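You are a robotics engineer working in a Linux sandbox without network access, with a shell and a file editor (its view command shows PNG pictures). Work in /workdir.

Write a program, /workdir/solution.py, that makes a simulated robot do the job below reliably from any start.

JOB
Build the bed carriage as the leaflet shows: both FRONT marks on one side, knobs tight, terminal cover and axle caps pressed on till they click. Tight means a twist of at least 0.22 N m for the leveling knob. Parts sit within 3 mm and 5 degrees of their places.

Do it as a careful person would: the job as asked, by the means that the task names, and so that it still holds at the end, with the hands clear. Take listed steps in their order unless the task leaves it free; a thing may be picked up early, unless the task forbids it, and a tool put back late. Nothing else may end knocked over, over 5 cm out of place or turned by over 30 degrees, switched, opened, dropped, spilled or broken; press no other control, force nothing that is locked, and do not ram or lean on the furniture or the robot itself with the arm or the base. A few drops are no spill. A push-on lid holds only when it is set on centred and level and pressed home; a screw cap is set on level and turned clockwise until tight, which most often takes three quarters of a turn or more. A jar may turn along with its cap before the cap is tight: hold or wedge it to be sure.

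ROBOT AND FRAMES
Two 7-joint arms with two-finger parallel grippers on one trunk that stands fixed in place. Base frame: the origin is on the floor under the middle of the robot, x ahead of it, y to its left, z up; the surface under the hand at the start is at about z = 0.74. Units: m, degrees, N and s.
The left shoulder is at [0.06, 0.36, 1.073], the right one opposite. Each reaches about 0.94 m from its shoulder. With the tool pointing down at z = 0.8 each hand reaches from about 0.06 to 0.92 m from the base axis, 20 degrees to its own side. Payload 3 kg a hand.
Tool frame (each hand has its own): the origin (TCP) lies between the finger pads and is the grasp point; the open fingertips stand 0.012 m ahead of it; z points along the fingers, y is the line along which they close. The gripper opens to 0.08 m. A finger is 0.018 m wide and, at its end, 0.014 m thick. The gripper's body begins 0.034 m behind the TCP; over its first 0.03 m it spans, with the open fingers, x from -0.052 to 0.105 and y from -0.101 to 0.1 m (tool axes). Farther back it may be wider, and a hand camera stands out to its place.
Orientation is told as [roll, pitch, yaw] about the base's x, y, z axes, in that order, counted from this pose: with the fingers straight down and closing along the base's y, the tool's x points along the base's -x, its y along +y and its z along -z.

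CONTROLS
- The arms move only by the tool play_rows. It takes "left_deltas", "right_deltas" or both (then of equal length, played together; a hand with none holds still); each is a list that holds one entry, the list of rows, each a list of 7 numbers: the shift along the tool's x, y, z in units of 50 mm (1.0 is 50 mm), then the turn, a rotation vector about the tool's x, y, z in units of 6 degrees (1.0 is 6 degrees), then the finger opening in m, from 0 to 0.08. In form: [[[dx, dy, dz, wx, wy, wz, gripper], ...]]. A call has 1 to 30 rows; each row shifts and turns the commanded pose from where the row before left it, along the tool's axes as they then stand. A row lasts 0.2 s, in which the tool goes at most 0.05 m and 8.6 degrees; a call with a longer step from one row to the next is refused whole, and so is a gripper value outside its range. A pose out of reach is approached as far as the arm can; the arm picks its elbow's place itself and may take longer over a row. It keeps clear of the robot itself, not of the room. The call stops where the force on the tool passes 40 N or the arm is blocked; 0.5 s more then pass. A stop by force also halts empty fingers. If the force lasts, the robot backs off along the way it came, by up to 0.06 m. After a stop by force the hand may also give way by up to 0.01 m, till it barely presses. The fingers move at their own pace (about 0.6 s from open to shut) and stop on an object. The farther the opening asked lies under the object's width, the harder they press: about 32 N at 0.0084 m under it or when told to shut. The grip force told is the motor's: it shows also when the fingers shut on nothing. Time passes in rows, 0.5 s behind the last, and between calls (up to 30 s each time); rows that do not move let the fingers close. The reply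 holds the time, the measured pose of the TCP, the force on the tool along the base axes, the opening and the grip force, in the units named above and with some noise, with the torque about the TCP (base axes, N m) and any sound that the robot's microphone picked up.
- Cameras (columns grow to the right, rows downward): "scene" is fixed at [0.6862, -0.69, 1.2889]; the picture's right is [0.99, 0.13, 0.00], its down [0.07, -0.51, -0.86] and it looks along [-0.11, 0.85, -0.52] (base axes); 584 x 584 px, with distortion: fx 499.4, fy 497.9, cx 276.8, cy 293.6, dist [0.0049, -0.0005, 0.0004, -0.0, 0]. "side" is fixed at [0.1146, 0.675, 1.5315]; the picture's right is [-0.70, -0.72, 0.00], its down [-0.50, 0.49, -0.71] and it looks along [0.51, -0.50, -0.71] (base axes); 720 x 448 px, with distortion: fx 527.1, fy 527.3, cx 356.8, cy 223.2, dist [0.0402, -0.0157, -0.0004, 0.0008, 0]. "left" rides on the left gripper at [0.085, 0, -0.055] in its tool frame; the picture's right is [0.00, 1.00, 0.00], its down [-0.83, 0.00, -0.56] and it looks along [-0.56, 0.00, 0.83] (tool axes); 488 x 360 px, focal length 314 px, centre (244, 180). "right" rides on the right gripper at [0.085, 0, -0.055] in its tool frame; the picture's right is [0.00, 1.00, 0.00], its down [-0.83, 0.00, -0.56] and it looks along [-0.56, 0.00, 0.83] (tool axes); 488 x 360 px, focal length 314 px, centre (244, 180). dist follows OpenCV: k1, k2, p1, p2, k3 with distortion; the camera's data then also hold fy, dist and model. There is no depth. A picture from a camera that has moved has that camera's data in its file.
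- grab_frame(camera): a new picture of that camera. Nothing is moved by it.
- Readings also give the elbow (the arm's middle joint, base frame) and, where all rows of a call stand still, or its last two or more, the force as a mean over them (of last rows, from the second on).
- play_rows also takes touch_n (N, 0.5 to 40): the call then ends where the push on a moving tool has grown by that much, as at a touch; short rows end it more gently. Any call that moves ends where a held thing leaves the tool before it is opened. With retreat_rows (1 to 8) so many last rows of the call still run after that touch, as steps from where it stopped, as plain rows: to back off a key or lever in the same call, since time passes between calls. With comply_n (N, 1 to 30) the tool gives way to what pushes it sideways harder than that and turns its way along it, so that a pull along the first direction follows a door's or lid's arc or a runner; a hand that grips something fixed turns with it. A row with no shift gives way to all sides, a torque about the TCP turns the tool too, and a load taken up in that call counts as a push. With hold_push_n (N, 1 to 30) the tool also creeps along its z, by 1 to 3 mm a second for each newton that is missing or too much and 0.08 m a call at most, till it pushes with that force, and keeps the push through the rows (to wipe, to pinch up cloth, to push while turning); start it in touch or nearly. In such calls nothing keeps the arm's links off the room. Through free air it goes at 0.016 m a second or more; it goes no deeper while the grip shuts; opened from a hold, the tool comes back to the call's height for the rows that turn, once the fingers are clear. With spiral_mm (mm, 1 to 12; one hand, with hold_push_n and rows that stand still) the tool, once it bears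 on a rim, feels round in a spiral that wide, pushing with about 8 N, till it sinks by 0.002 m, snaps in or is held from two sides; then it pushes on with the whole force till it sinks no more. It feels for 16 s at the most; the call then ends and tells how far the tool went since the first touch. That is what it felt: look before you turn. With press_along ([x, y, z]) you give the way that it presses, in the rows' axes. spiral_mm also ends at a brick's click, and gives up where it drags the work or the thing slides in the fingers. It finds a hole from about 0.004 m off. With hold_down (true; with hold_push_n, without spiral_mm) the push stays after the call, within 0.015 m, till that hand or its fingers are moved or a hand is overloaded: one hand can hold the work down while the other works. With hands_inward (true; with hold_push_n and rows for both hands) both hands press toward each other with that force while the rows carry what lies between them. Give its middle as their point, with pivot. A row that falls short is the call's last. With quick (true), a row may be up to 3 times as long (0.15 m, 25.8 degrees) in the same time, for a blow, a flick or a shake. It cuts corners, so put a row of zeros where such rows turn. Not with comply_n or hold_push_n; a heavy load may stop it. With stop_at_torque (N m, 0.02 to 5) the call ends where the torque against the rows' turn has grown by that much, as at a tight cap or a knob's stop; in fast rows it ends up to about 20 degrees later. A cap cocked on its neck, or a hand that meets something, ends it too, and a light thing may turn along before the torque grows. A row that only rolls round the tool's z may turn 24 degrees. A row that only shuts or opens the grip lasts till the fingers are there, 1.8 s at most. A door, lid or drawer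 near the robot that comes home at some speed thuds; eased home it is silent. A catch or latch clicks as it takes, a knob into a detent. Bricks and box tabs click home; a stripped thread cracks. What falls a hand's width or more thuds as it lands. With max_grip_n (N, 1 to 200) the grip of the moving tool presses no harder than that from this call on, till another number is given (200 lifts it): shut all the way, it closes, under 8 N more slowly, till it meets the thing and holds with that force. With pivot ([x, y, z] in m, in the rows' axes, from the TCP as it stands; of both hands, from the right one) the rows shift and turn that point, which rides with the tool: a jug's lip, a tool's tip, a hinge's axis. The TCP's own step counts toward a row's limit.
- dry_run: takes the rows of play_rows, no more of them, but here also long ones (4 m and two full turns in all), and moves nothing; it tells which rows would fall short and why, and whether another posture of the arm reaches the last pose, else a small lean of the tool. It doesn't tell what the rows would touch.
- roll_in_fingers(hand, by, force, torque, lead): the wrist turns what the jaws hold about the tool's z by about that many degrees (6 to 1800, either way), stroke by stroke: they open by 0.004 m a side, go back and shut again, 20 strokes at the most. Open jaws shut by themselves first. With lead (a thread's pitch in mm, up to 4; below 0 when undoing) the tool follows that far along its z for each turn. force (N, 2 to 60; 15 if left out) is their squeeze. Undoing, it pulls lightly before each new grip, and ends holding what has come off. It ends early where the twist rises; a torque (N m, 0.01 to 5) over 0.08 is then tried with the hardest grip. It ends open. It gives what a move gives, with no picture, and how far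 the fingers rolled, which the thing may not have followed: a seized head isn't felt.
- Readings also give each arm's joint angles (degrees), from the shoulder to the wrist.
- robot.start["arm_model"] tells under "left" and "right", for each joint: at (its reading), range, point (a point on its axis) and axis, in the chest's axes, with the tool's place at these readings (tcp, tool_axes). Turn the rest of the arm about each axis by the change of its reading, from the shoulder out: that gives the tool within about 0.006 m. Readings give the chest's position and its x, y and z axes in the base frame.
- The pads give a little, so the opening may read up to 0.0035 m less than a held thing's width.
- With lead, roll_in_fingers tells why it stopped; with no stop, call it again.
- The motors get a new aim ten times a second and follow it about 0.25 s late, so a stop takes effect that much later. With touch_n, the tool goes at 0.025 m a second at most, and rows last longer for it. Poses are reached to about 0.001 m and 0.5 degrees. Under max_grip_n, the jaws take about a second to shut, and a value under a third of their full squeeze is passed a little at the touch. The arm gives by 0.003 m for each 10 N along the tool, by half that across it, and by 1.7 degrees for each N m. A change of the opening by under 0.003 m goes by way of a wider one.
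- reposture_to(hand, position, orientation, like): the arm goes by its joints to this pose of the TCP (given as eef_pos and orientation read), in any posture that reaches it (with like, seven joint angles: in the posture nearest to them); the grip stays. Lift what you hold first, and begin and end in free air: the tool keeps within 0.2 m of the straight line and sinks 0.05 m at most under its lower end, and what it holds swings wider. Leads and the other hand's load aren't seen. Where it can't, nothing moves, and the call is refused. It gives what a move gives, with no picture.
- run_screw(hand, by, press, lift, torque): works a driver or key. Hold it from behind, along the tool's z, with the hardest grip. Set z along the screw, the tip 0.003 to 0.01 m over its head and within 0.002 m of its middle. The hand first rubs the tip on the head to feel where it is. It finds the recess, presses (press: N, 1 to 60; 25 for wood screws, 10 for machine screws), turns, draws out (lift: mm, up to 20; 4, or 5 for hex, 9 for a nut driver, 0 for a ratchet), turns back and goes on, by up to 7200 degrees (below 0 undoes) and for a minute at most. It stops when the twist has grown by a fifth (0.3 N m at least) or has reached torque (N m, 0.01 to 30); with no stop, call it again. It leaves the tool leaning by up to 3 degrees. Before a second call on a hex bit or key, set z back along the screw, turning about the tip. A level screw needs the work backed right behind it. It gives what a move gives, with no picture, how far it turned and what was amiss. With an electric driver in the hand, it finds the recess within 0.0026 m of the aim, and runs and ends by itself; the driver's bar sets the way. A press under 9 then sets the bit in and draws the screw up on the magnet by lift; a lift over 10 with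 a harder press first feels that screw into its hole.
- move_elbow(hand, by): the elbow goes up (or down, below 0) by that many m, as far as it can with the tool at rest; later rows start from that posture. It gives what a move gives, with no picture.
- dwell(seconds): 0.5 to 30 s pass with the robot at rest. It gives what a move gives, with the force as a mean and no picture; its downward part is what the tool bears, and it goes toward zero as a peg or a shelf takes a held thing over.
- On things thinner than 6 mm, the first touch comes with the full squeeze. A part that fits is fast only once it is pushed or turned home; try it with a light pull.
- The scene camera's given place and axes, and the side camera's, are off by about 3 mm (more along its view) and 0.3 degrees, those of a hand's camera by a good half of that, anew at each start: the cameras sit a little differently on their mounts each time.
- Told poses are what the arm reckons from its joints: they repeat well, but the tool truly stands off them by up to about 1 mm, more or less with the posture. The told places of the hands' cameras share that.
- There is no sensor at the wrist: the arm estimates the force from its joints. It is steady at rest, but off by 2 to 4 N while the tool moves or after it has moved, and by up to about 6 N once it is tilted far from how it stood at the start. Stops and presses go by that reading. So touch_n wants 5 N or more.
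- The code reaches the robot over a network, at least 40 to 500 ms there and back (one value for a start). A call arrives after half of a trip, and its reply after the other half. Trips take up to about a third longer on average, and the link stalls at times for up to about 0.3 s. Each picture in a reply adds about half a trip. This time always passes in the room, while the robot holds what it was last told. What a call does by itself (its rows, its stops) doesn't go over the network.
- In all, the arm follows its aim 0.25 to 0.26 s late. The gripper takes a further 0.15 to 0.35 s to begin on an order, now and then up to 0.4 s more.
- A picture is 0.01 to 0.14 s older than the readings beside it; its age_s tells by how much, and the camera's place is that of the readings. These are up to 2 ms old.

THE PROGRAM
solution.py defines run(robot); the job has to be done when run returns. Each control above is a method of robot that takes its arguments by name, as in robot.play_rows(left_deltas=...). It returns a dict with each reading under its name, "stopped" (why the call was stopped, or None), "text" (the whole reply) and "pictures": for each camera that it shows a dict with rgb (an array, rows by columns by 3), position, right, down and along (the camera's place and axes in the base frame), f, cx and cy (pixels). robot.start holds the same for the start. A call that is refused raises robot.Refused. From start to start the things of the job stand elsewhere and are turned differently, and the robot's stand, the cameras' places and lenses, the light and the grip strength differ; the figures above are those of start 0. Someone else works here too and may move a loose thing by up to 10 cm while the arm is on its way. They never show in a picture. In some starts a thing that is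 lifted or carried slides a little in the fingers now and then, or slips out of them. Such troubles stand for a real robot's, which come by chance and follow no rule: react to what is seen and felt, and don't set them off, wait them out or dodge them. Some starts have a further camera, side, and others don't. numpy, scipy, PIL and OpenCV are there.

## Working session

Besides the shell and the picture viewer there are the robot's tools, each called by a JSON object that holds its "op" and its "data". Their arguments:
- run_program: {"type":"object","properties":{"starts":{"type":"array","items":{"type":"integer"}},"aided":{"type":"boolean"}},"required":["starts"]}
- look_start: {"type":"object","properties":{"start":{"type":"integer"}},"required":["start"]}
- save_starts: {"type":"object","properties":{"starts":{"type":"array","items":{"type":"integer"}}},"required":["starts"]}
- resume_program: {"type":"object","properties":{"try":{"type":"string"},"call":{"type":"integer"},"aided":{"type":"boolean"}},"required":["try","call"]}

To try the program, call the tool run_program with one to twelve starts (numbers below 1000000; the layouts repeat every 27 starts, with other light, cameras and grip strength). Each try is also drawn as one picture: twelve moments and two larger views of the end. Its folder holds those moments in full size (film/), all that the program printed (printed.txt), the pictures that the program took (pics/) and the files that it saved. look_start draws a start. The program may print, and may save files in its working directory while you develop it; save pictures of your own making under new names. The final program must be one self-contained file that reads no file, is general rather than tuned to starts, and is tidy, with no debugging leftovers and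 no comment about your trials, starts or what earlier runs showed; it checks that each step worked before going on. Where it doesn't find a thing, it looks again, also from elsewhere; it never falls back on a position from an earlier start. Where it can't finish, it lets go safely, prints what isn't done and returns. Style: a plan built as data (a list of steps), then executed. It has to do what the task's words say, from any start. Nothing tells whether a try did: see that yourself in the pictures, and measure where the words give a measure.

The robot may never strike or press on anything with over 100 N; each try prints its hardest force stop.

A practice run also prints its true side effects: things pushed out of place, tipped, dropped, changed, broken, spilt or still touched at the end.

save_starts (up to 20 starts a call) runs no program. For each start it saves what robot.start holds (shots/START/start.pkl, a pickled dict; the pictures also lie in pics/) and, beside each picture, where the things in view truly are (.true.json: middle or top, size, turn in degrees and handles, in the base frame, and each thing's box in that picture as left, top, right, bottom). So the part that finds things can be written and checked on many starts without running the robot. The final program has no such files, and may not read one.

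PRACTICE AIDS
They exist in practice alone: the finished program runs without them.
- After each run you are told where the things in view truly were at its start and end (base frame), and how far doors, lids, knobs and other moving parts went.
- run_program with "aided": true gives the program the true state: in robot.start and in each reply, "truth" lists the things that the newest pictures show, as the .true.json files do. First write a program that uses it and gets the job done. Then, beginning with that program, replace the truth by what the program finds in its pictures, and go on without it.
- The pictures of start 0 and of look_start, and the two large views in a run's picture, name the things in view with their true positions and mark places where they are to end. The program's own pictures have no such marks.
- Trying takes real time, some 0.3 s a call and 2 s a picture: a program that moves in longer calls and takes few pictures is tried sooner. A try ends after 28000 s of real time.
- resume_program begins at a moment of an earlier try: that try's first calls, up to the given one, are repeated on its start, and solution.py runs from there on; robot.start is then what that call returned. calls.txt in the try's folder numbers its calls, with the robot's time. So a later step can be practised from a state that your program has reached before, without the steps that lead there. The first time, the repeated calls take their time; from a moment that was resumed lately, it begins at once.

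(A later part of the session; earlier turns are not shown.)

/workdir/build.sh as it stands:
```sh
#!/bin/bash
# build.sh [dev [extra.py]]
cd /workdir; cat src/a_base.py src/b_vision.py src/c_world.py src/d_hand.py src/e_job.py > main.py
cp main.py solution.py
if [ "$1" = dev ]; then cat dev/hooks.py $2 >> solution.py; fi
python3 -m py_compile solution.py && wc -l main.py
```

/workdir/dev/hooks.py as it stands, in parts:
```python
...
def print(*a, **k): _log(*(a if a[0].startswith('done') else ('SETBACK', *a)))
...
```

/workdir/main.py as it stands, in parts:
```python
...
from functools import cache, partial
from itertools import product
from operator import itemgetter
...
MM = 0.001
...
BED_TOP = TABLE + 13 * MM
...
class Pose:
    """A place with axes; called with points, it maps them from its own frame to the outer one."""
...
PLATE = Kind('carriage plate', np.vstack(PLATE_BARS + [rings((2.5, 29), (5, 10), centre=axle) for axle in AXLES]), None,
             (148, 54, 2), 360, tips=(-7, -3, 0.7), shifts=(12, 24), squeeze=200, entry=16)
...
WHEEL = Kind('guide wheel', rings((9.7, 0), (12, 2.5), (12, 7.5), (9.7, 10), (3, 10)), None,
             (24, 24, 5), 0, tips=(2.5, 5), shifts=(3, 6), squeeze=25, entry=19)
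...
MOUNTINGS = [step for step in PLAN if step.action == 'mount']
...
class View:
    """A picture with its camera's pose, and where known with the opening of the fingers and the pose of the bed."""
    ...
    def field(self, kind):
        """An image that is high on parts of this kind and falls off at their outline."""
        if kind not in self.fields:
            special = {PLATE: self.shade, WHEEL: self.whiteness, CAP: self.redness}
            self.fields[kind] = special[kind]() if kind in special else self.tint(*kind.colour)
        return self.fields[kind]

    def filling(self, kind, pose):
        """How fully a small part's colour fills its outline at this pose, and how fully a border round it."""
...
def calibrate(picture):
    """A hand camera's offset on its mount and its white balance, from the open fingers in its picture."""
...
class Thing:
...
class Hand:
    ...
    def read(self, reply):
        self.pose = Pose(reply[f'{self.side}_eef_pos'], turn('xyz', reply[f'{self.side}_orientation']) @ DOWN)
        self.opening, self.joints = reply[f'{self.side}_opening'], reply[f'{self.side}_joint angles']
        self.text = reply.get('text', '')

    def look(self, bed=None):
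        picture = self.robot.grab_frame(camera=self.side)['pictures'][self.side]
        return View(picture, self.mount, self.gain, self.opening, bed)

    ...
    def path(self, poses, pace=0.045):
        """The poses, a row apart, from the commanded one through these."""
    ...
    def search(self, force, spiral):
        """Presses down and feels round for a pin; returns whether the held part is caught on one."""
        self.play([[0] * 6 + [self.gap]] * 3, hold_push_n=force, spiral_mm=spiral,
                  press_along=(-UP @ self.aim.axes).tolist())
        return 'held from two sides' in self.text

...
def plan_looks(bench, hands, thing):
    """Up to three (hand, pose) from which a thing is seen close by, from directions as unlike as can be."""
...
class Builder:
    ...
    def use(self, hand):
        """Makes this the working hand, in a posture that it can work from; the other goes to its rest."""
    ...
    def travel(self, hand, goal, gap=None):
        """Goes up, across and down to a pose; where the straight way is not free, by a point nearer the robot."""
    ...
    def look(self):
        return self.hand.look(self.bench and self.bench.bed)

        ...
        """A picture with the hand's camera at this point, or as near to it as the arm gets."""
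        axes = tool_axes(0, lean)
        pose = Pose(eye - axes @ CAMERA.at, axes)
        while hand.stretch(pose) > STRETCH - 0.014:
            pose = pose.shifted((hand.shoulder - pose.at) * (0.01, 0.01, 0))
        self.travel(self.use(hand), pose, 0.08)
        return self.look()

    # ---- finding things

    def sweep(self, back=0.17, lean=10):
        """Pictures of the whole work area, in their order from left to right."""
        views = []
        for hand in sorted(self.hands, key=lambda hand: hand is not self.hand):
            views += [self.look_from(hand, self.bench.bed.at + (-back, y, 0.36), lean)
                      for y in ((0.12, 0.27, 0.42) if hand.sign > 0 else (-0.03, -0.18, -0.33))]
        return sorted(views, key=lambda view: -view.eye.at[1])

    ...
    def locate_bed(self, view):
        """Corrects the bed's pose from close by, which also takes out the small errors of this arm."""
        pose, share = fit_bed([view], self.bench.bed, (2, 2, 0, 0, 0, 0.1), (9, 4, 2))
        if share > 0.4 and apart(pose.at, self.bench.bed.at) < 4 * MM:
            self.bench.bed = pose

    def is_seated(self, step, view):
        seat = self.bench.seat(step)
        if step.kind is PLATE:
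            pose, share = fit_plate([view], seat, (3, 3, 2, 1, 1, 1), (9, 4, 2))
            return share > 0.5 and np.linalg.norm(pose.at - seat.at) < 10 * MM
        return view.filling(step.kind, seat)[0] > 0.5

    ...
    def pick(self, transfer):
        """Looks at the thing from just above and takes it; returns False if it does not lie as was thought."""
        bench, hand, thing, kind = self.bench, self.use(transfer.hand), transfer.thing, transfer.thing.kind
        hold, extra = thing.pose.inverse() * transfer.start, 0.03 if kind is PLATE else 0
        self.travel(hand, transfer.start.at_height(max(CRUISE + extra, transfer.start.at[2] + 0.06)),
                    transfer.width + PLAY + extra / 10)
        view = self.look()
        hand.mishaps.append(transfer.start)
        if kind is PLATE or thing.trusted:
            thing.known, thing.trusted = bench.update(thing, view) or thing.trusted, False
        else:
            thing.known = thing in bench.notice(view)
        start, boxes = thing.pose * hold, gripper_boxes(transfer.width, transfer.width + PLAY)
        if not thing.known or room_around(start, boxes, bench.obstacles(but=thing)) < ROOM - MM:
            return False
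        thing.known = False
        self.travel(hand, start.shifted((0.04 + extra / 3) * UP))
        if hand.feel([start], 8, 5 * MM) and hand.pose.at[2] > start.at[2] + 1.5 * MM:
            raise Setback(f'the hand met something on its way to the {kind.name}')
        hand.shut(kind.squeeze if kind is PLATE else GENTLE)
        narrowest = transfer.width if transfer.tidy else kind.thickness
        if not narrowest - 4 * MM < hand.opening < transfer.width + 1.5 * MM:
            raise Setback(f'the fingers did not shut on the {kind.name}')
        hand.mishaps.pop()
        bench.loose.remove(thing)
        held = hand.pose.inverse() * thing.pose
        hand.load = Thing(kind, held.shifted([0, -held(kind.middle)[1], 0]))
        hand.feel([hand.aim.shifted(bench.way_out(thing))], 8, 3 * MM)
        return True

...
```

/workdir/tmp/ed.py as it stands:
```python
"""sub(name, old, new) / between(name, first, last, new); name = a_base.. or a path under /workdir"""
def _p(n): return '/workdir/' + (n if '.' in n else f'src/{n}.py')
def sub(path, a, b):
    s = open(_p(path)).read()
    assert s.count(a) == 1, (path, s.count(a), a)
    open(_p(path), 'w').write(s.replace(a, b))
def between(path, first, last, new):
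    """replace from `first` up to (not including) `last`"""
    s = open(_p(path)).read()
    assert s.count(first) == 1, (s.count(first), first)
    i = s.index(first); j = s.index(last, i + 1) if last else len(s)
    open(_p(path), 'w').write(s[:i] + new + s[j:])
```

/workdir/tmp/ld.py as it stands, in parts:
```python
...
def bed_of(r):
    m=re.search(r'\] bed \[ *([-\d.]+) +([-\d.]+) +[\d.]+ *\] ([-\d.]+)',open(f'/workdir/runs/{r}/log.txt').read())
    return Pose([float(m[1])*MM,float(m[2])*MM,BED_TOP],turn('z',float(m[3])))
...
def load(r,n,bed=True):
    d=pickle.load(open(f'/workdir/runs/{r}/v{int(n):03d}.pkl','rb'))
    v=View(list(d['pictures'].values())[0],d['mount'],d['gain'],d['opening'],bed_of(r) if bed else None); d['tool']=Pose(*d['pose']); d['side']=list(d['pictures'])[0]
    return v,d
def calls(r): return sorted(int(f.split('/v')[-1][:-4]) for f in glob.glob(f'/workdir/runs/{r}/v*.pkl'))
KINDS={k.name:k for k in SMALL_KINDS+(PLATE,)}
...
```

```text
done: mount the guide wheel at (-27, 20)
done: mount the axle cap at (27, 20)
done: mount the axle cap at (0, -20)
done: mount the axle cap at (-27, 20)

start 130: the program ran to its end; ended at 912 s after 416 calls; force stops 0; side effects: none; picture: runs/020_start130/film.png
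truly, at the start (base frame, m): silicone spacer middle [0.519, 0.104, 0.749], turned 8.0 degrees; silicone spacer middle [0.515, 0.424, 0.749], turned 96.0 degrees; silicone spacer middle [0.45, 0.168, 0.749], turned 177.0 degrees; silicone spacer middle [0.441, 0.427, 0.749], turned -34.0 degrees; carriage plate middle [0.577, 0.35, 0.765], turned -62.0 degrees; guide wheel middle [0.768, -0.226, 0.745], turned -151.0 degrees; guide wheel middle [0.778, -0.157, 0.745], turned 13.0 degrees; guide wheel middle [0.771, -0.296, 0.745], turned 135.0 degrees; terminal cover middle [0.476, 0.066, 0.747], turned 90.0 degrees; leveling knob middle [0.472, -0.134, 0.747], turned -91.0 degrees; leveling knob middle [0.483, -0.25, 0.747], turned -75.0 degrees; leveling knob middle [0.609, -0.239, 0.747], turned -94.0 degrees; leveling knob middle [0.584, -0.345, 0.747], turned -114.0 degrees; axle cap middle [0.654, -0.232, 0.747], turned -101.0 degrees; axle cap middle [0.544, -0.184, 0.747], turned -161.0 degrees; axle cap middle [0.756, -0.357, 0.747], turned -77.0 degrees
truly, at the end (base frame, m): silicone spacer middle [0.671, 0.028, 0.762], turned -7.0 degrees; silicone spacer middle [0.548, -0.107, 0.762], turned 52.0 degrees; silicone spacer middle [0.672, -0.107, 0.762], turned 163.0 degrees; silicone spacer middle [0.548, 0.029, 0.762], turned -93.0 degrees; carriage plate middle [0.61, -0.04, 0.785], turned -90.0 degrees; guide wheel middle [0.61, -0.06, 0.786], turned -91.0 degrees; guide wheel middle [0.637, -0.019, 0.786], turned 73.0 degrees; guide wheel middle [0.582, -0.02, 0.786], turned -150.0 degrees; terminal cover middle [0.679, -0.04, 0.76], turned 90.0 degrees; leveling knob middle [0.672, 0.028, 0.783], turned -115.0 degrees; leveling knob middle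 [0.548, 0.028, 0.783], turned -96.0 degrees; leveling knob middle [0.672, -0.108, 0.783], turned -138.0 degrees; leveling knob middle [0.548, -0.108, 0.783], turned -130.0 degrees; axle cap middle [0.637, -0.02, 0.798], turned -86.0 degrees; axle cap middle [0.61, -0.06, 0.798], turned -175.0 degrees; axle cap middle [0.583, -0.02, 0.798], turned -46.0 degrees
done: survey the table
mount the terminal cover at (69, 0): the fingers did not shut on the terminal cover
done: mount the terminal cover at (69, 0)
done: mount the silicone spacer at (62, 68)
done: mount the silicone spacer at (62, -68)
done: mount the silicone spacer at (-62, -68)
done: mount the silicone spacer at (-62, 68)
done: bring in the leveling knobs
done: bring in the guide wheels
done: bring in the axle caps
done: mount the carriage plate at (0, 0)
done: mount the leveling knob at (62, 68)
done: tighten the leveling knob at (62, 68)
done: mount the leveling knob at (62, -68)
done: tighten the leveling knob at (62, -68)
done: mount the leveling knob at (-62, -68)
done: tighten the leveling knob at (-62, -68)
mount the leveling knob at (-62, 68): the leveling knob left the fingers
done: mount the leveling knob at (-62, 68)
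done: tighten the leveling knob at (-62, 68)
done: mount the guide wheel at (27, 20)
done: mount the guide wheel at (0, -20)
done: mount the guide wheel at (-27, 20)
done: mount the axle cap at (27, 20)
done: mount the axle cap at (0, -20)
done: mount the axle cap at (-27, 20)

start 131: the program ran to its end; ended at 896 s after 426 calls; force stops 0; side effects: none; picture: runs/020_start131/film.png
truly, at the start (base frame, m): silicone spacer middle [0.545, 0.467, 0.749], turned -173.0 degrees; silicone spacer middle [0.467, 0.056, 0.749], turned -133.0 degrees; silicone spacer middle [0.536, 0.517, 0.749], turned -53.0 degrees; silicone spacer middle [0.478, 0.286, 0.749], turned 105.0 degrees; carriage plate middle [0.555, 0.267, 0.772], turned -134.0 degrees; guide wheel middle [0.77, 0.052, 0.745], turned -153.0 degrees; guide wheel middle [0.75, -0.074, 0.745], turned 154.0 degrees; guide wheel middle [0.737, -0.23, 0.745], turned -26.0 degrees; terminal cover middle [0.504, 0.219, 0.747], turned -1.0 degrees; leveling knob middle [0.496, -0.112, 0.747], turned -125.0 degrees; leveling knob middle [0.478, -0.239, 0.747], turned -65.0 degrees; leveling knob middle [0.602, -0.138, 0.747], turned -114.0 degrees; leveling knob middle [0.609, -0.203, 0.747], turned -113.0 degrees; axle cap middle [0.733, -0.129, 0.747], turned -91.0 degrees; axle cap middle [0.693, -0.154, 0.747], turned -62.0 degrees; axle cap middle [0.672, -0.217, 0.747], turned -86.0 degrees
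truly, at the end (base frame, m): silicone spacer middle [0.672, -0.008, 0.762], turned 142.0 degrees; silicone spacer middle [0.672, 0.127, 0.762], turned -118.0 degrees; silicone spacer middle [0.548, -0.009, 0.762], turned -98.0 degrees; silicone spacer middle [0.548, 0.128, 0.762], turned 88.0 degrees; carriage plate middle [0.61, 0.059, 0.785], turned -90.0 degrees; guide wheel middle [0.637, 0.079, 0.786], turned 132.0 degrees; guide wheel middle [0.61, 0.039, 0.786], turned 168.0 degrees; guide wheel middle [0.583, 0.08, 0.786], turned 34.0 degrees; terminal cover middle [0.679, 0.059, 0.76], turned -90.0 degrees; leveling knob middle [0.672, -0.009, 0.783], turned -150.0 degrees; leveling knob middle [0.548, -0.009, 0.783], turned -76.0 degrees; leveling knob middle [0.672, 0.127, 0.783], turned -128.0 degrees; leveling knob middle [0.548, 0.127, 0.783], turned -123.0 degrees; axle cap middle [0.637, 0.08, 0.798], turned -16.0 degrees; axle cap middle [0.61, 0.039, 0.798], turned -2.0 degrees; axle cap middle [0.583, 0.079, 0.798], turned -11.0 degrees
done: survey the table
done: mount the terminal cover at (69, 0)
done: mount the silicone spacer at (62, 68)
done: mount the silicone spacer at (62, -68)
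done: mount the silicone spacer at (-62, -68)
done: mount the silicone spacer at (-62, 68)
done: bring in the leveling knobs
done: bring in the guide wheels
done: bring in the axle caps
done: mount the carriage plate at (0, 0)
done: mount the leveling knob at (62, 68)
done: tighten the leveling knob at (62, 68)
done: mount the leveling knob at (62, -68)
done: tighten the leveling knob at (62, -68)
done: mount the leveling knob at (-62, -68)
done: tighten the leveling knob at (-62, -68)
done: mount the leveling knob at (-62, 68)
done: tighten the leveling knob at (-62, 68)
done: mount the guide wheel at (27, 20)
done: mount the guide wheel at (0, -20)
done: mount the guide wheel at (-27, 20)
done: mount the axle cap at (27, 20)
done: mount the axle cap at (0, -20)
done: mount the axle cap at (-27, 20)

start 132: the program ran to its end; ended at 748 s after 364 calls; force stops 0; side effects: none; picture: runs/020_start132/film.png
truly, at the start (base frame, m): silicone spacer middle [0.727, 0.03, 0.749], turned -89.0 degrees; silicone spacer middle [0.596, 0.05, 0.749], turned -83.0 degrees; silicone spacer middle [0.54, 0.018, 0.749], turned 69.0 degrees; silicone spacer middle [0.538, 0.361, 0.749], turned -50.0 degrees; carriage plate middle [0.573, 0.18, 0.768], turned 119.0 degrees; guide wheel middle [0.803, -0.392, 0.745], turned -165.0 degrees; guide wheel middle [0.64, -0.451, 0.745], turned -117.0 degrees; guide wheel middle [0.796, -0.214, 0.745], turned -81.0 degrees; terminal cover middle [0.503, 0.078, 0.747], turned 6.0 degrees; leveling knob middle [0.514, -0.252, 0.747], turned -98.0 degrees; leveling knob middle [0.667, -0.369, 0.747], turned -128.0 degrees; leveling knob middle [0.586, -0.267, 0.747], turned -172.0 degrees; leveling knob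 middle [0.683, -0.297, 0.747], turned -98.0 degrees; axle cap middle [0.759, -0.263, 0.747], turned -119.0 degrees; axle cap middle [0.702, -0.234, 0.747], turned -56.0 degrees; axle cap middle [0.752, -0.34, 0.747], turned -68.0 degrees
truly, at the end (base frame, m): silicone spacer middle [0.598, -0.158, 0.762], turned -162.0 degrees; silicone spacer middle [0.722, -0.022, 0.762], turned -98.0 degrees; silicone spacer middle [0.722, -0.157, 0.762], turned 69.0 degrees; silicone spacer middle [0.598, -0.021, 0.762], turned -79.0 degrees; carriage plate middle [0.66, -0.09, 0.785], turned -90.0 degrees; guide wheel middle [0.66, -0.11, 0.786], turned -135.0 degrees; guide wheel middle [0.633, -0.07, 0.786], turned -87.0 degrees; guide wheel middle [0.688, -0.07, 0.786], turned -67.0 degrees; terminal cover middle [0.729, -0.09, 0.76], turned 90.0 degrees; leveling knob middle [0.598, -0.022, 0.783], turned -133.0 degrees; leveling knob middle [0.598, -0.158, 0.783], turned -149.0 degrees; leveling knob middle [0.722, -0.158, 0.783], turned 134.0 degrees; leveling knob middle [0.722, -0.022, 0.783], turned -115.0 degrees; axle cap middle [0.633, -0.07, 0.798], turned -87.0 degrees; axle cap middle [0.687, -0.07, 0.798], turned -53.0 degrees; axle cap middle [0.66, -0.11, 0.798], turned -53.0 degrees
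done: survey the table
done: mount the terminal cover at (69, 0)
done: mount the silicone spacer at (62, 68)
done: mount the silicone spacer at (62, -68)
done: mount the silicone spacer at (-62, -68)
done: mount the silicone spacer at (-62, 68)
done: bring in the leveling knobs
done: bring in the guide wheels
done: bring in the axle caps
done: mount the carriage plate at (0, 0)
done: mount the leveling knob at (62, 68)
done: tighten the leveling knob at (62, 68)
done: mount the leveling knob at (62, -68)
done: tighten the leveling knob at (62, -68)
done: mount the leveling knob at (-62, -68)
done: tighten the leveling knob at (-62, -68)
done: mount the leveling knob at (-62, 68)
done: tighten the leveling knob at (-62, 68)
done: mount the guide wheel at (27, 20)
done: mount the guide wheel at (0, -20)
done: mount the guide wheel at (-27, 20)
done: mount the axle cap at (27, 20)
done: mount the axle cap at (0, -20)
done: mount the axle cap at (-27, 20)

start 133: the program ran to its end; ended at 782 s after 366 calls; force stops 0; side effects: none; picture: runs/020_start133/film.png
truly, at the start (base frame, m): silicone spacer middle [0.691, 0.041, 0.749], turned 97.0 degrees; silicone spacer middle [0.605, 0.072, 0.749], turned -153.0 degrees; silicone spacer middle [0.465, 0.082, 0.749], turned 130.0 degrees; silicone spacer middle [0.648, 0.067, 0.749], turned -115.0 degrees; carriage plate middle [0.618, 0.217, 0.765], turned -23.0 degrees; guide wheel middle [0.519, -0.471, 0.745], turned 144.0 degrees; guide wheel middle [0.46, -0.122, 0.745], turned -173.0 degrees; guide wheel middle [0.777, -0.299, 0.745], turned 113.0 degrees; terminal cover middle [0.465, -0.066, 0.747], turned 114.0 degrees; leveling knob middle [0.49, -0.263, 0.747], turned -74.0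 degrees; leveling knob middle [0.476, -0.358, 0.747], turned -69.0 degrees; leveling knob middle [0.598, -0.28, 0.747], turned -113.0 degrees; leveling knob middle [0.534, -0.344, 0.747], turned -89.0 degrees; axle cap middle [0.565, -0.225, 0.747], turned -107.0 degrees; axle cap middle [0.77, -0.227, 0.747], turned -101.0 degrees; axle cap middle [0.597, -0.336, 0.747], turned 144.0 degrees
truly, at the end (base frame, m): silicone spacer middle [0.549, -0.021, 0.762], turned 83.0 degrees; silicone spacer middle [0.672, -0.158, 0.762], turned -168.0 degrees; silicone spacer middle [0.548, -0.157, 0.762], turned 100.0 degrees; silicone spacer middle [0.672, -0.022, 0.762], turned -116.0 degrees; carriage plate middle [0.61, -0.089, 0.785], turned -90.0 degrees; guide wheel middle [0.583, -0.069, 0.786], turned -167.0 degrees; guide wheel middle [0.637, -0.069, 0.786], turned 157.0 degrees; guide wheel middle [0.61, -0.109, 0.786], turned 127.0 degrees; terminal cover middle [0.679, -0.09, 0.76], turned 90.0 degrees; leveling knob middle [0.548, -0.158, 0.783], turned -98.0 degrees; leveling knob middle [0.548, -0.022, 0.783], turned -72.0 degrees; leveling knob middle [0.672, -0.022, 0.783], turned -114.0 degrees; leveling knob middle [0.672, -0.158, 0.783], turned -105.0 degrees; axle cap middle [0.583, -0.069, 0.798], turned -122.0 degrees; axle cap middle [0.637, -0.069, 0.798], turned -86.0 degrees; axle cap middle [0.61, -0.109, 0.798], turned 173.0 degrees
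done: survey the table
done: mount the terminal cover at (69, 0)
done: mount the silicone spacer at (62, 68)
done: mount the silicone spacer at (62, -68)
done: mount the silicone spacer at (-62, -68)
done: mount the silicone spacer at (-62, 68)
done: bring in the leveling knobs
done: bring in the guide wheels
done: bring in the axle caps
done: mount the carriage plate at (0, 0)
done: mount the leveling knob at (62, 68)
done: tighten the leveling knob at (62, 68)
done: mount the leveling knob at (62, -68)
done: tighten the leveling knob at (62, -68)
done: mount the leveling knob at (-62, -68)
done: tighten the leveling knob at (-62, -68)
done: mount the leveling knob at (-62, 68)
done: tighten the leveling knob at (-62, 68)
done: mount the guide wheel at (27, 20)
done: mount the guide wheel at (0, -20)
done: mount the guide wheel at (-27, 20)
done: mount the axle cap at (27, 20)
done: mount the axle cap at (0, -20)
done: mount the axle cap at (-27, 20)

start 134: the program ran to its end; ended at 1008 s after 484 calls; force stops 0; side effects: none; picture: runs/020_start134/film.png
truly, at the start (base frame, m): silicone spacer middle [0.78, 0.261, 0.749], turned 96.0 degrees; silicone spacer middle [0.658, 0.091, 0.749], turned -117.0 degrees; silicone spacer middle [0.674, 0.357, 0.749], turned 106.0 degrees; silicone spacer middle [0.649, 0.311, 0.749], turned 74.0 degrees; carriage plate middle [0.728, 0.136, 0.772], turned -19.0 degrees; guide wheel middle [0.902, -0.22, 0.745], turned -94.0 degrees; guide wheel middle [0.622, -0.151, 0.745], turned -100.0 degrees; guide wheel middle [0.632, -0.304, 0.745], turned 17.0 degrees; terminal cover middle [0.617, -0.001, 0.747], turned -80.0 degrees; leveling knob middle [0.763, -0.258, 0.747], turned -84.0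 degrees; leveling knob middle [0.646, -0.38, 0.747], turned -91.0 degrees; leveling knob middle [0.701, -0.253, 0.747], turned -72.0 degrees; leveling knob middle [0.757, -0.359, 0.747], turned -58.0 degrees; axle cap middle [0.888, -0.176, 0.747], turned -103.0 degrees; axle cap middle [0.858, -0.237, 0.747], turned -155.0 degrees; axle cap middle [0.865, -0.332, 0.747], turned -72.0 degrees
truly, at the end (base frame, m): silicone spacer middle [0.822, -0.022, 0.762], turned 95.0 degrees; silicone spacer middle [0.698, -0.021, 0.762], turned -133.0 degrees; silicone spacer middle [0.697, -0.157, 0.762], turned 121.0 degrees; silicone spacer middle [0.822, -0.158, 0.762], turned 27.0 degrees; carriage plate middle [0.76, -0.09, 0.785], turned -90.0 degrees; guide wheel middle [0.733, -0.07, 0.786], turned -94.0 degrees; guide wheel middle [0.787, -0.07, 0.786], turned -118.0 degrees; guide wheel middle [0.76, -0.11, 0.786], turned 32.0 degrees; terminal cover middle [0.829, -0.089, 0.76], turned -90.0 degrees; leveling knob middle [0.822, -0.021, 0.783], turned -98.0 degrees; leveling knob middle [0.698, -0.021, 0.783], turned -113.0 degrees; leveling knob middle [0.698, -0.158, 0.783], turned -129.0 degrees; leveling knob middle [0.822, -0.158, 0.783], turned -87.0 degrees; axle cap middle [0.787, -0.07, 0.798], turned -148.0 degrees; axle cap middle [0.733, -0.07, 0.798], turned -125.0 degrees; axle cap middle [0.76, -0.11, 0.798], turned -60.0 degrees
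done: survey the table
done: mount the terminal cover at (69, 0)
done: mount the silicone spacer at (62, 68)
done: mount the silicone spacer at (62, -68)
done: mount the silicone spacer at (-62, -68)
done: mount the silicone spacer at (-62, 68)
done: bring in the leveling knobs
done: bring in the guide wheels
done: bring in the axle caps
done: mount the carriage plate at (0, 0)
done: mount the leveling knob at (62, 68)
done: tighten the leveling knob at (62, 68)
done: mount the leveling knob at (62, -68)
done: tighten the leveling knob at (62, -68)
done: mount the leveling knob at (-62, -68)
done: tighten the leveling knob at (-62, -68)
done: mount the leveling knob at (-62, 68)
done: tighten the leveling knob at (-62, 68)
done: mount the guide wheel at (27, 20)
done: mount the guide wheel at (0, -20)
done: mount the guide wheel at (-27, 20)
done: mount the axle cap at (27, 20)
done: mount the axle cap at (0, -20)
done: mount the axle cap at (-27, 20)
```

```bash
cd /workdir; cp solution.py solution_020_clean.py; ls runs/020_start129 runs/020_start129/pics | head -20; wc -l runs/020_start129/calls.txt; sed -n '1,6p' runs/020_start129/calls.txt | cut -c1-300; ls runs/020_start129/pics | grep png | tail -45 | tr '\n' ' '
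```

```text
runs/020_start129:
calls.txt
film
film.png
pics
printed.txt
solution.py

runs/020_start129/pics:
000_left.json
000_left.png
000_right.json
000_right.png
000_scene.json
000_scene.png
000_side.json
000_side.png
003_left.json
003_left.png
005_left.json
482 runs/020_start129/calls.txt
1 1.9 s play_rows
2 3.1 s play_rows
3 3.2 s grab_frame
4 4.7 s play_rows
5 4.8 s grab_frame
6 6.2 s play_rows
336_right.png 342_right.png 346_right.png 378_right.png 380_right.png 385_right.png 391_right.png 397_right.png 399_right.png 406_right.png 408_right.png 410_right.png 413_left.png 415_left.png 417_left.png 420_right.png 422_right.png 425_right.png 427_right.png 433_right.png 438_right.png 440_right.png 446_right.png 452_right.png 456_right.png 458_right.png 460_right.png 465_left.png 467_left.png 469_left.png 471_left.png 473_left.png 475_left.png 478_left.png 485_left.png 490_left.png 493_right.png 499_right.png 504_right.png 507_right.png 513_right.png 518_right.png 520_right.png 526_right.png 531_right.png 
```

View /workdir/runs/020_start129/film.png

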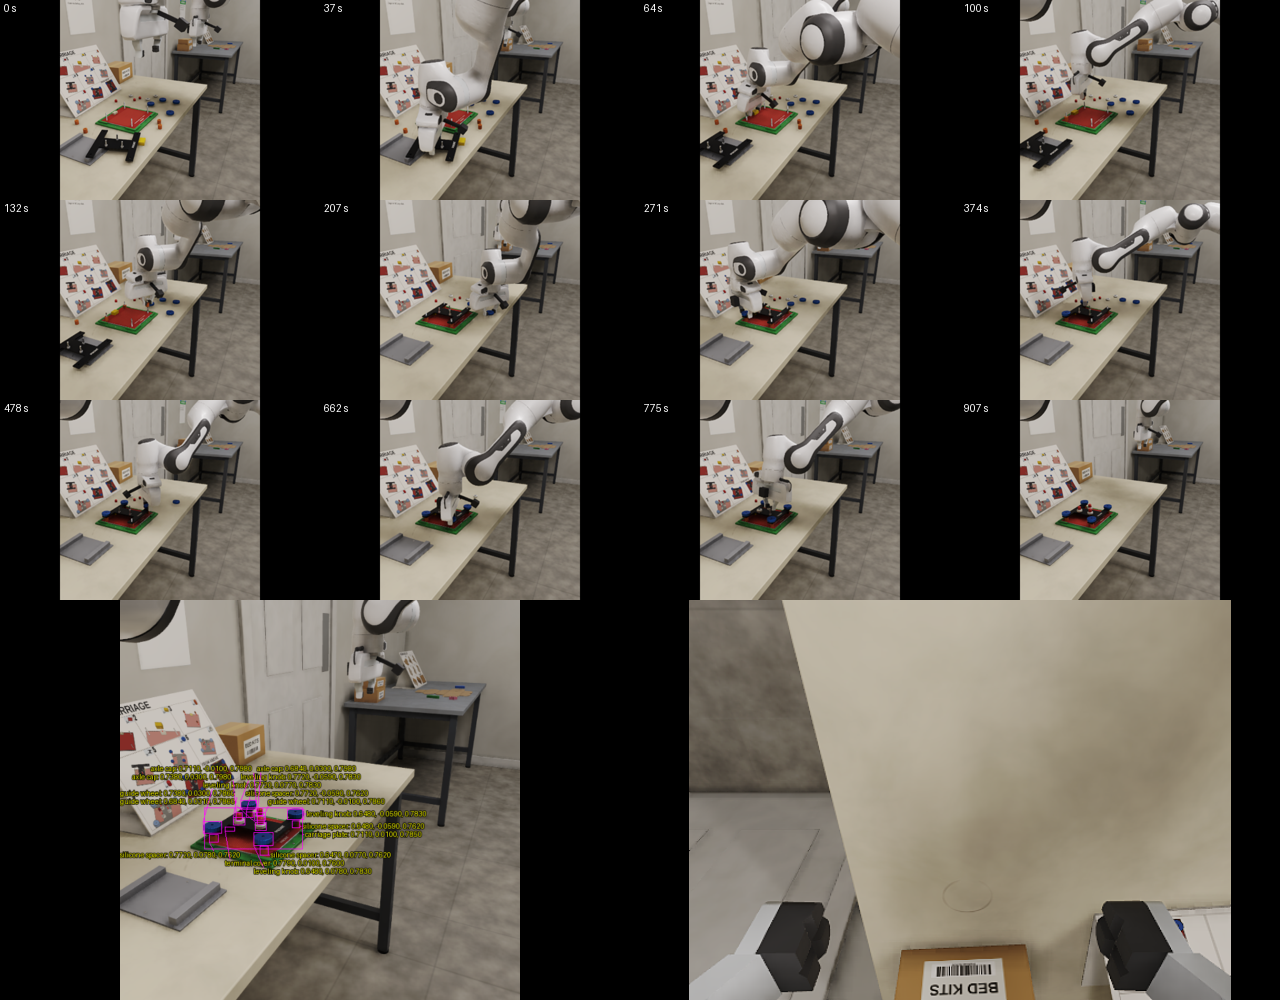

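```bash
cd /workdir/tmp; cat > sp.py <<'EOF'
import sys,glob,numpy as np,cv2
out,cols,scale,run=sys.argv[1],int(sys.argv[2]),float(sys.argv[3]),sys.argv[4]
ims=[]
for n in sys.argv[5:]:
    f=glob.glob(f'/workdir/runs/{run}/pics/{int(n):03d}_*.png')[0]
    im=cv2.resize(cv2.imread(f),None,fx=scale,fy=scale,interpolation=cv2.INTER_CUBIC); cv2.putText(im,f.split('/')[-1],(4,14),0,0.5,(0,255,255),1);ims.append(im)
while len(ims)%cols: ims.append(ims[0]*0)
cv2.imwrite(out,np.vstack([np.hstack(ims[i:i+cols]) for i in range(0,len(ims),cols)]))
EOF
python3 sp.py a.png 4 0.9 020_start129 446 452 456 458 478 485 490 493
```

```text
(no output)
```

View /workdir/tmp/a.png

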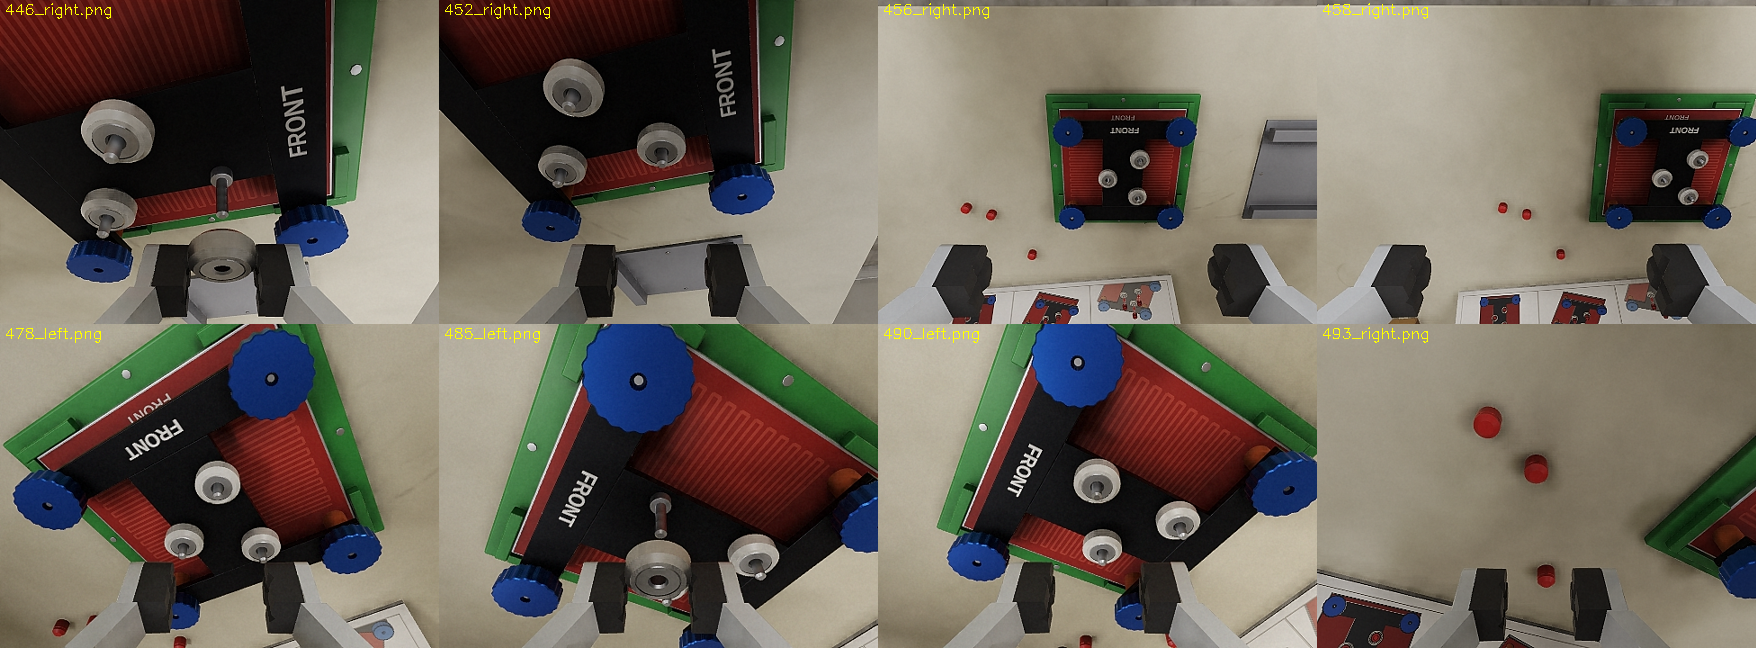

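```bash
cd /workdir/tmp; cat > r8.py <<'EOF'
from ld import *
import os
out={}
for d in sorted(glob.glob('/workdir/runs/01[89]_start*')):
    r=os.path.basename(d); L=open(d+'/log.txt').read().split('\n')
    for i,l in enumerate(L):
        m=re.search(r'c(\d+)\]   seated (\w+) \[ *([\d.]+)',l)
        if m:
            k=[k for k in KINDS if k in L[i+1]]
            out.setdefault(k[0] if k else '?',[]).append((float(m[3]),r,int(m[1]),m[2],re.search(r'at \((.*?)\)',L[i+1])[1] if k else '',re.search(r'local \[ *([-\d.]+) +([-\d.]+)',L[i-1]).groups()))
pickle.dump(out,open('seated.pkl','wb'))
for k,x in out.items(): print(k,len(x),np.sort([a[0] for a in x])[[0,1,2,3,5,len(x)//2]],sorted(x)[0][:4])
EOF
python3 r8.py; grep -h grasp_force -r /workdir/runs/020_start129/pics/003_left.json | head -2; cat /workdir/runs/020_start129/pics/003_left.json | head -c 600
```

```text
terminal cover 22 [90.8 93.9 94.6 94.7 95.  96.3] (90.8, '019_start74', 27, 'True')
silicone spacer 87 [69.  73.1 74.3 74.9 75.  79.3] (69.0, '018_start47', 52, 'True')
leveling knob 77 [87.  87.3 88.8 89.6 89.8 94.3] (87.0, '019_start64', 292, 'True')
guide wheel 54 [76.3 79.9 80.8 81.4 84.1 90.8] (76.3, '019_start56', 378, 'True')
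axle cap 45 [55.3 66.  67.  67.5 68.  85.2] (55.3, '019_start67', 531, 'True')
{"position": [0.5385, 0.1322, 1.1121], "right": [-0.0, 1.0, 0.0016], "down": [0.9122, -0.0006, 0.4097], "along": [0.4097, 0.0014, -0.9122], "f": 313.9, "cx": 244.0, "cy": 180.0, "age_s": 0.039}
```

```bash
cd /workdir/tmp; cat >> ld.py <<'EOF'
import json
def _pic(f):
    p=json.load(open(f[:-4]+'.json')); p['rgb']=cv2.imread(f)[...,::-1].copy(); return p
def loadp(r,n,bed=None,opening=0.05):
    f=glob.glob(f'/workdir/runs/{r}/pics/{int(n):03d}_*.png')[0]; side=f.split('_')[-1][:-4]
    m,g=calibrate(_pic(f'/workdir/runs/{r}/pics/000_{side}.png'))
    return View(_pic(f),m,g,opening,bed)
EOF
cat > r9.py <<'EOF'
from ld import *
bed=Pose([.7105,.010,BED_TOP]); ims=[]
for n in (446,452,490):
    v=loadp('020_start129',n,bed,0.033)
    seat=bed*Pose([-.027,.020,.028]); print(n,np.array(v.filling(WHEEL,seat))*100,np.percentile(v.light,85))
    ims.append(np.hstack([np.uint8(np.clip(v.rgb,0,255))[...,::-1],cv2.cvtColor(np.uint8(v.field(WHEEL)*255),8),cv2.cvtColor(np.uint8(np.clip(v.hsv[...,1]*400,0,255)),8)]))
cv2.imwrite('a.png',np.vstack(ims[1:]))
EOF
python3 r9.py
```

```text
446 [10.   6.2] 165.69536
452 [50.6  9.2] 153.02682
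490 [80.8 20.5] 173.50017
```

View /workdir/tmp/a.png

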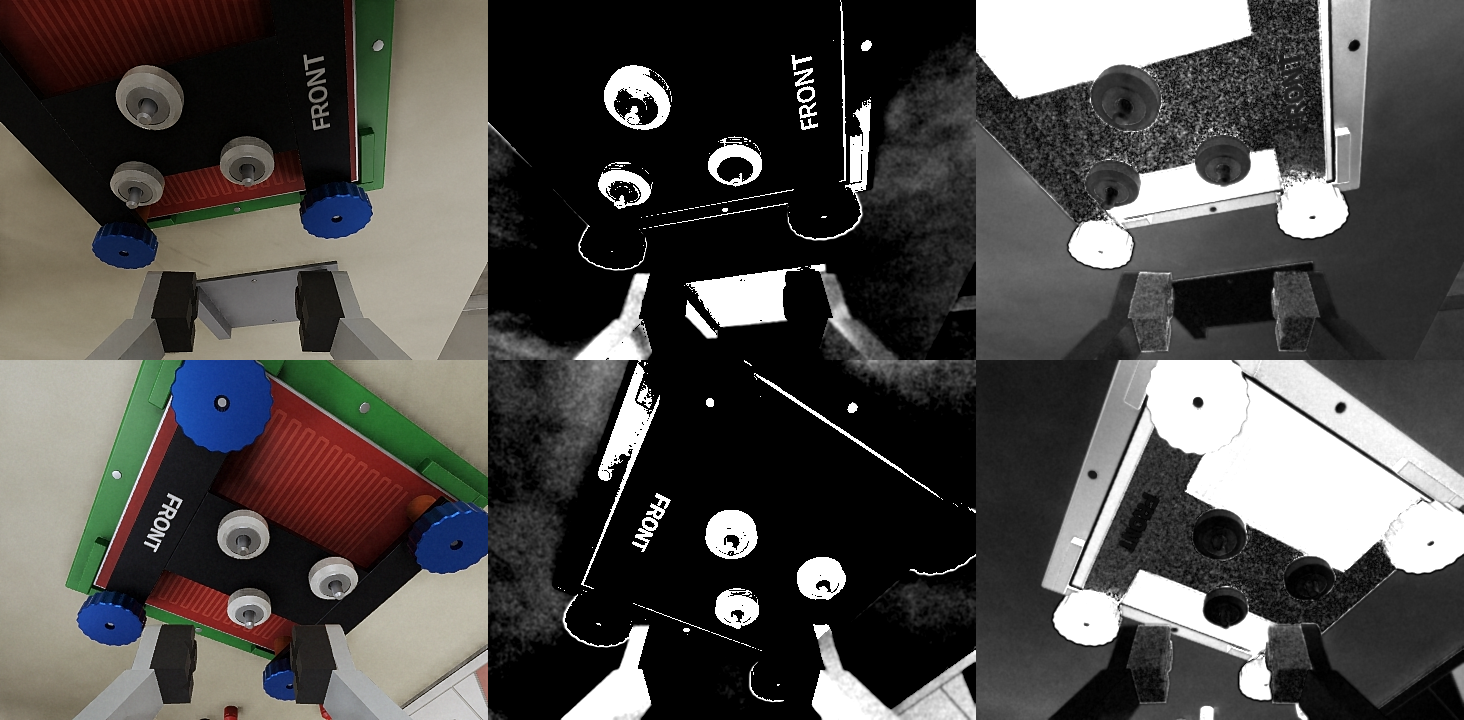

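```bash
cd /workdir/tmp; cat > r10.py <<'EOF'
from ld import *
S=pickle.load(open('seated.pkl','rb'))
for k,x in S.items():
    kind=KINDS[k]; f=[]
    for val,r,n,_,at,(bx,by) in x[::2]:
        C=calls(r); m=C[C.index(n)-1]; v,d=load(r,m)
        step=[s for s in MOUNTINGS if s.kind is kind and str(s.seat[:2])==f'({at})'][0]
        bed=Pose([float(bx)*MM,float(by)*MM,BED_TOP],bed_of(r).axes)
        f.append(v.filling(kind,bed*Pose(MM*np.array(step.seat)))[0]*100)
    print(k,np.sort(f)[::-1][:8])
EOF
python3 r10.py
```

```text
terminal cover [64.5 42.3 40.1 34.2 33.4 32.6 31.1 29.4]
silicone spacer [46.7 27.6  4.   2.1  0.1  0.   0.   0. ]
leveling knob [70.6 58.7 56.4 56.1 54.2 53.3 53.2 52.6]
guide wheel [23.4 23.  17.4 16.7 16.3 16.1 15.5 14.6]
axle cap [50.9 10.8  8.5  8.2  8.1  6.4  5.9  4. ]
```

```bash
cd /workdir/tmp; cat > e1.py <<'EOF'
from ed import *
sub('a_base', "from itertools import product", "from itertools import chain, product")
sub('e_job', """    # ---- finding things
""", """    def close_looks(self, thing):
        \"\"\"Yields pictures of a thing from a few sides.\"\"\"
        for hand, pose in plan_looks(self.bench, self.hands, thing):
            self.travel(self.use(hand), pose, 0.08)
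            yield self.look()

    # ---- finding things
""")
sub('e_job', """        views = []
        for hand, pose in plan_looks(bench, self.hands, thing):
            self.travel(self.use(hand), pose, 0.08)
            views.append(self.look())
""", """        views = list(self.close_looks(thing))
""")
between('e_job', "    def is_seated(self, step, view):", "        seat = self.bench.seat(step)\n        if step.kind is PLATE", """    def is_seated(self, step, view):
        self.locate_bed(view)
""")
sub('e_job', "view.filling(step.kind, seat)[0] > 0.5", "view.filling(step.kind, seat)[0] > 0.4")
sub('e_job', """        view = self.look()
        self.locate_bed(view)
        if not self.is_seated(step, view):
""", """        views = chain([self.look()], self.close_looks(Thing(step.kind, self.bench.seat(step))))
        if not any(self.is_seated(step, view) for view in views):
""")
EOF
python3 e1.py; cd ..; ./build.sh; grep -n "def is_seated" -A9 main.py; grep -n "def mount" -A10 main.py
```

```text
1538 main.py
1301:    def is_seated(self, step, view):
1302-        self.locate_bed(view)
1303-        seat = self.bench.seat(step)
1304-        if step.kind is PLATE:
1305-            pose, share = fit_plate([view], seat, (3, 3, 2, 1, 1, 1), (9, 4, 2))
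1306-            return share > 0.5 and np.linalg.norm(pose.at - seat.at) < 10 * MM
1307-        return view.filling(step.kind, seat)[0] > 0.4
1308-
1309-    # ---- handling
1310-
1428:    def mount(self, step):
1429-        self.put_on(step, self.fetch(step).end)
1430-        self.hand.let_go()
1431-        self.rise()
1432-        views = chain([self.look()], self.close_looks(Thing(step.kind, self.bench.seat(step))))
1433-        if not any(self.is_seated(step, view) for view in views):
1434-            raise Setback(f'the {step.kind.name} is not seen in its place')
1435-        self.bench.mounted[step.seat] = Thing(step.kind, self.bench.seat(step))
1436-
1437-    def tighten(self, step):
1438-        """Runs a knob down its stud stroke by stroke, until it is so tight that the pads slip on it."""
```

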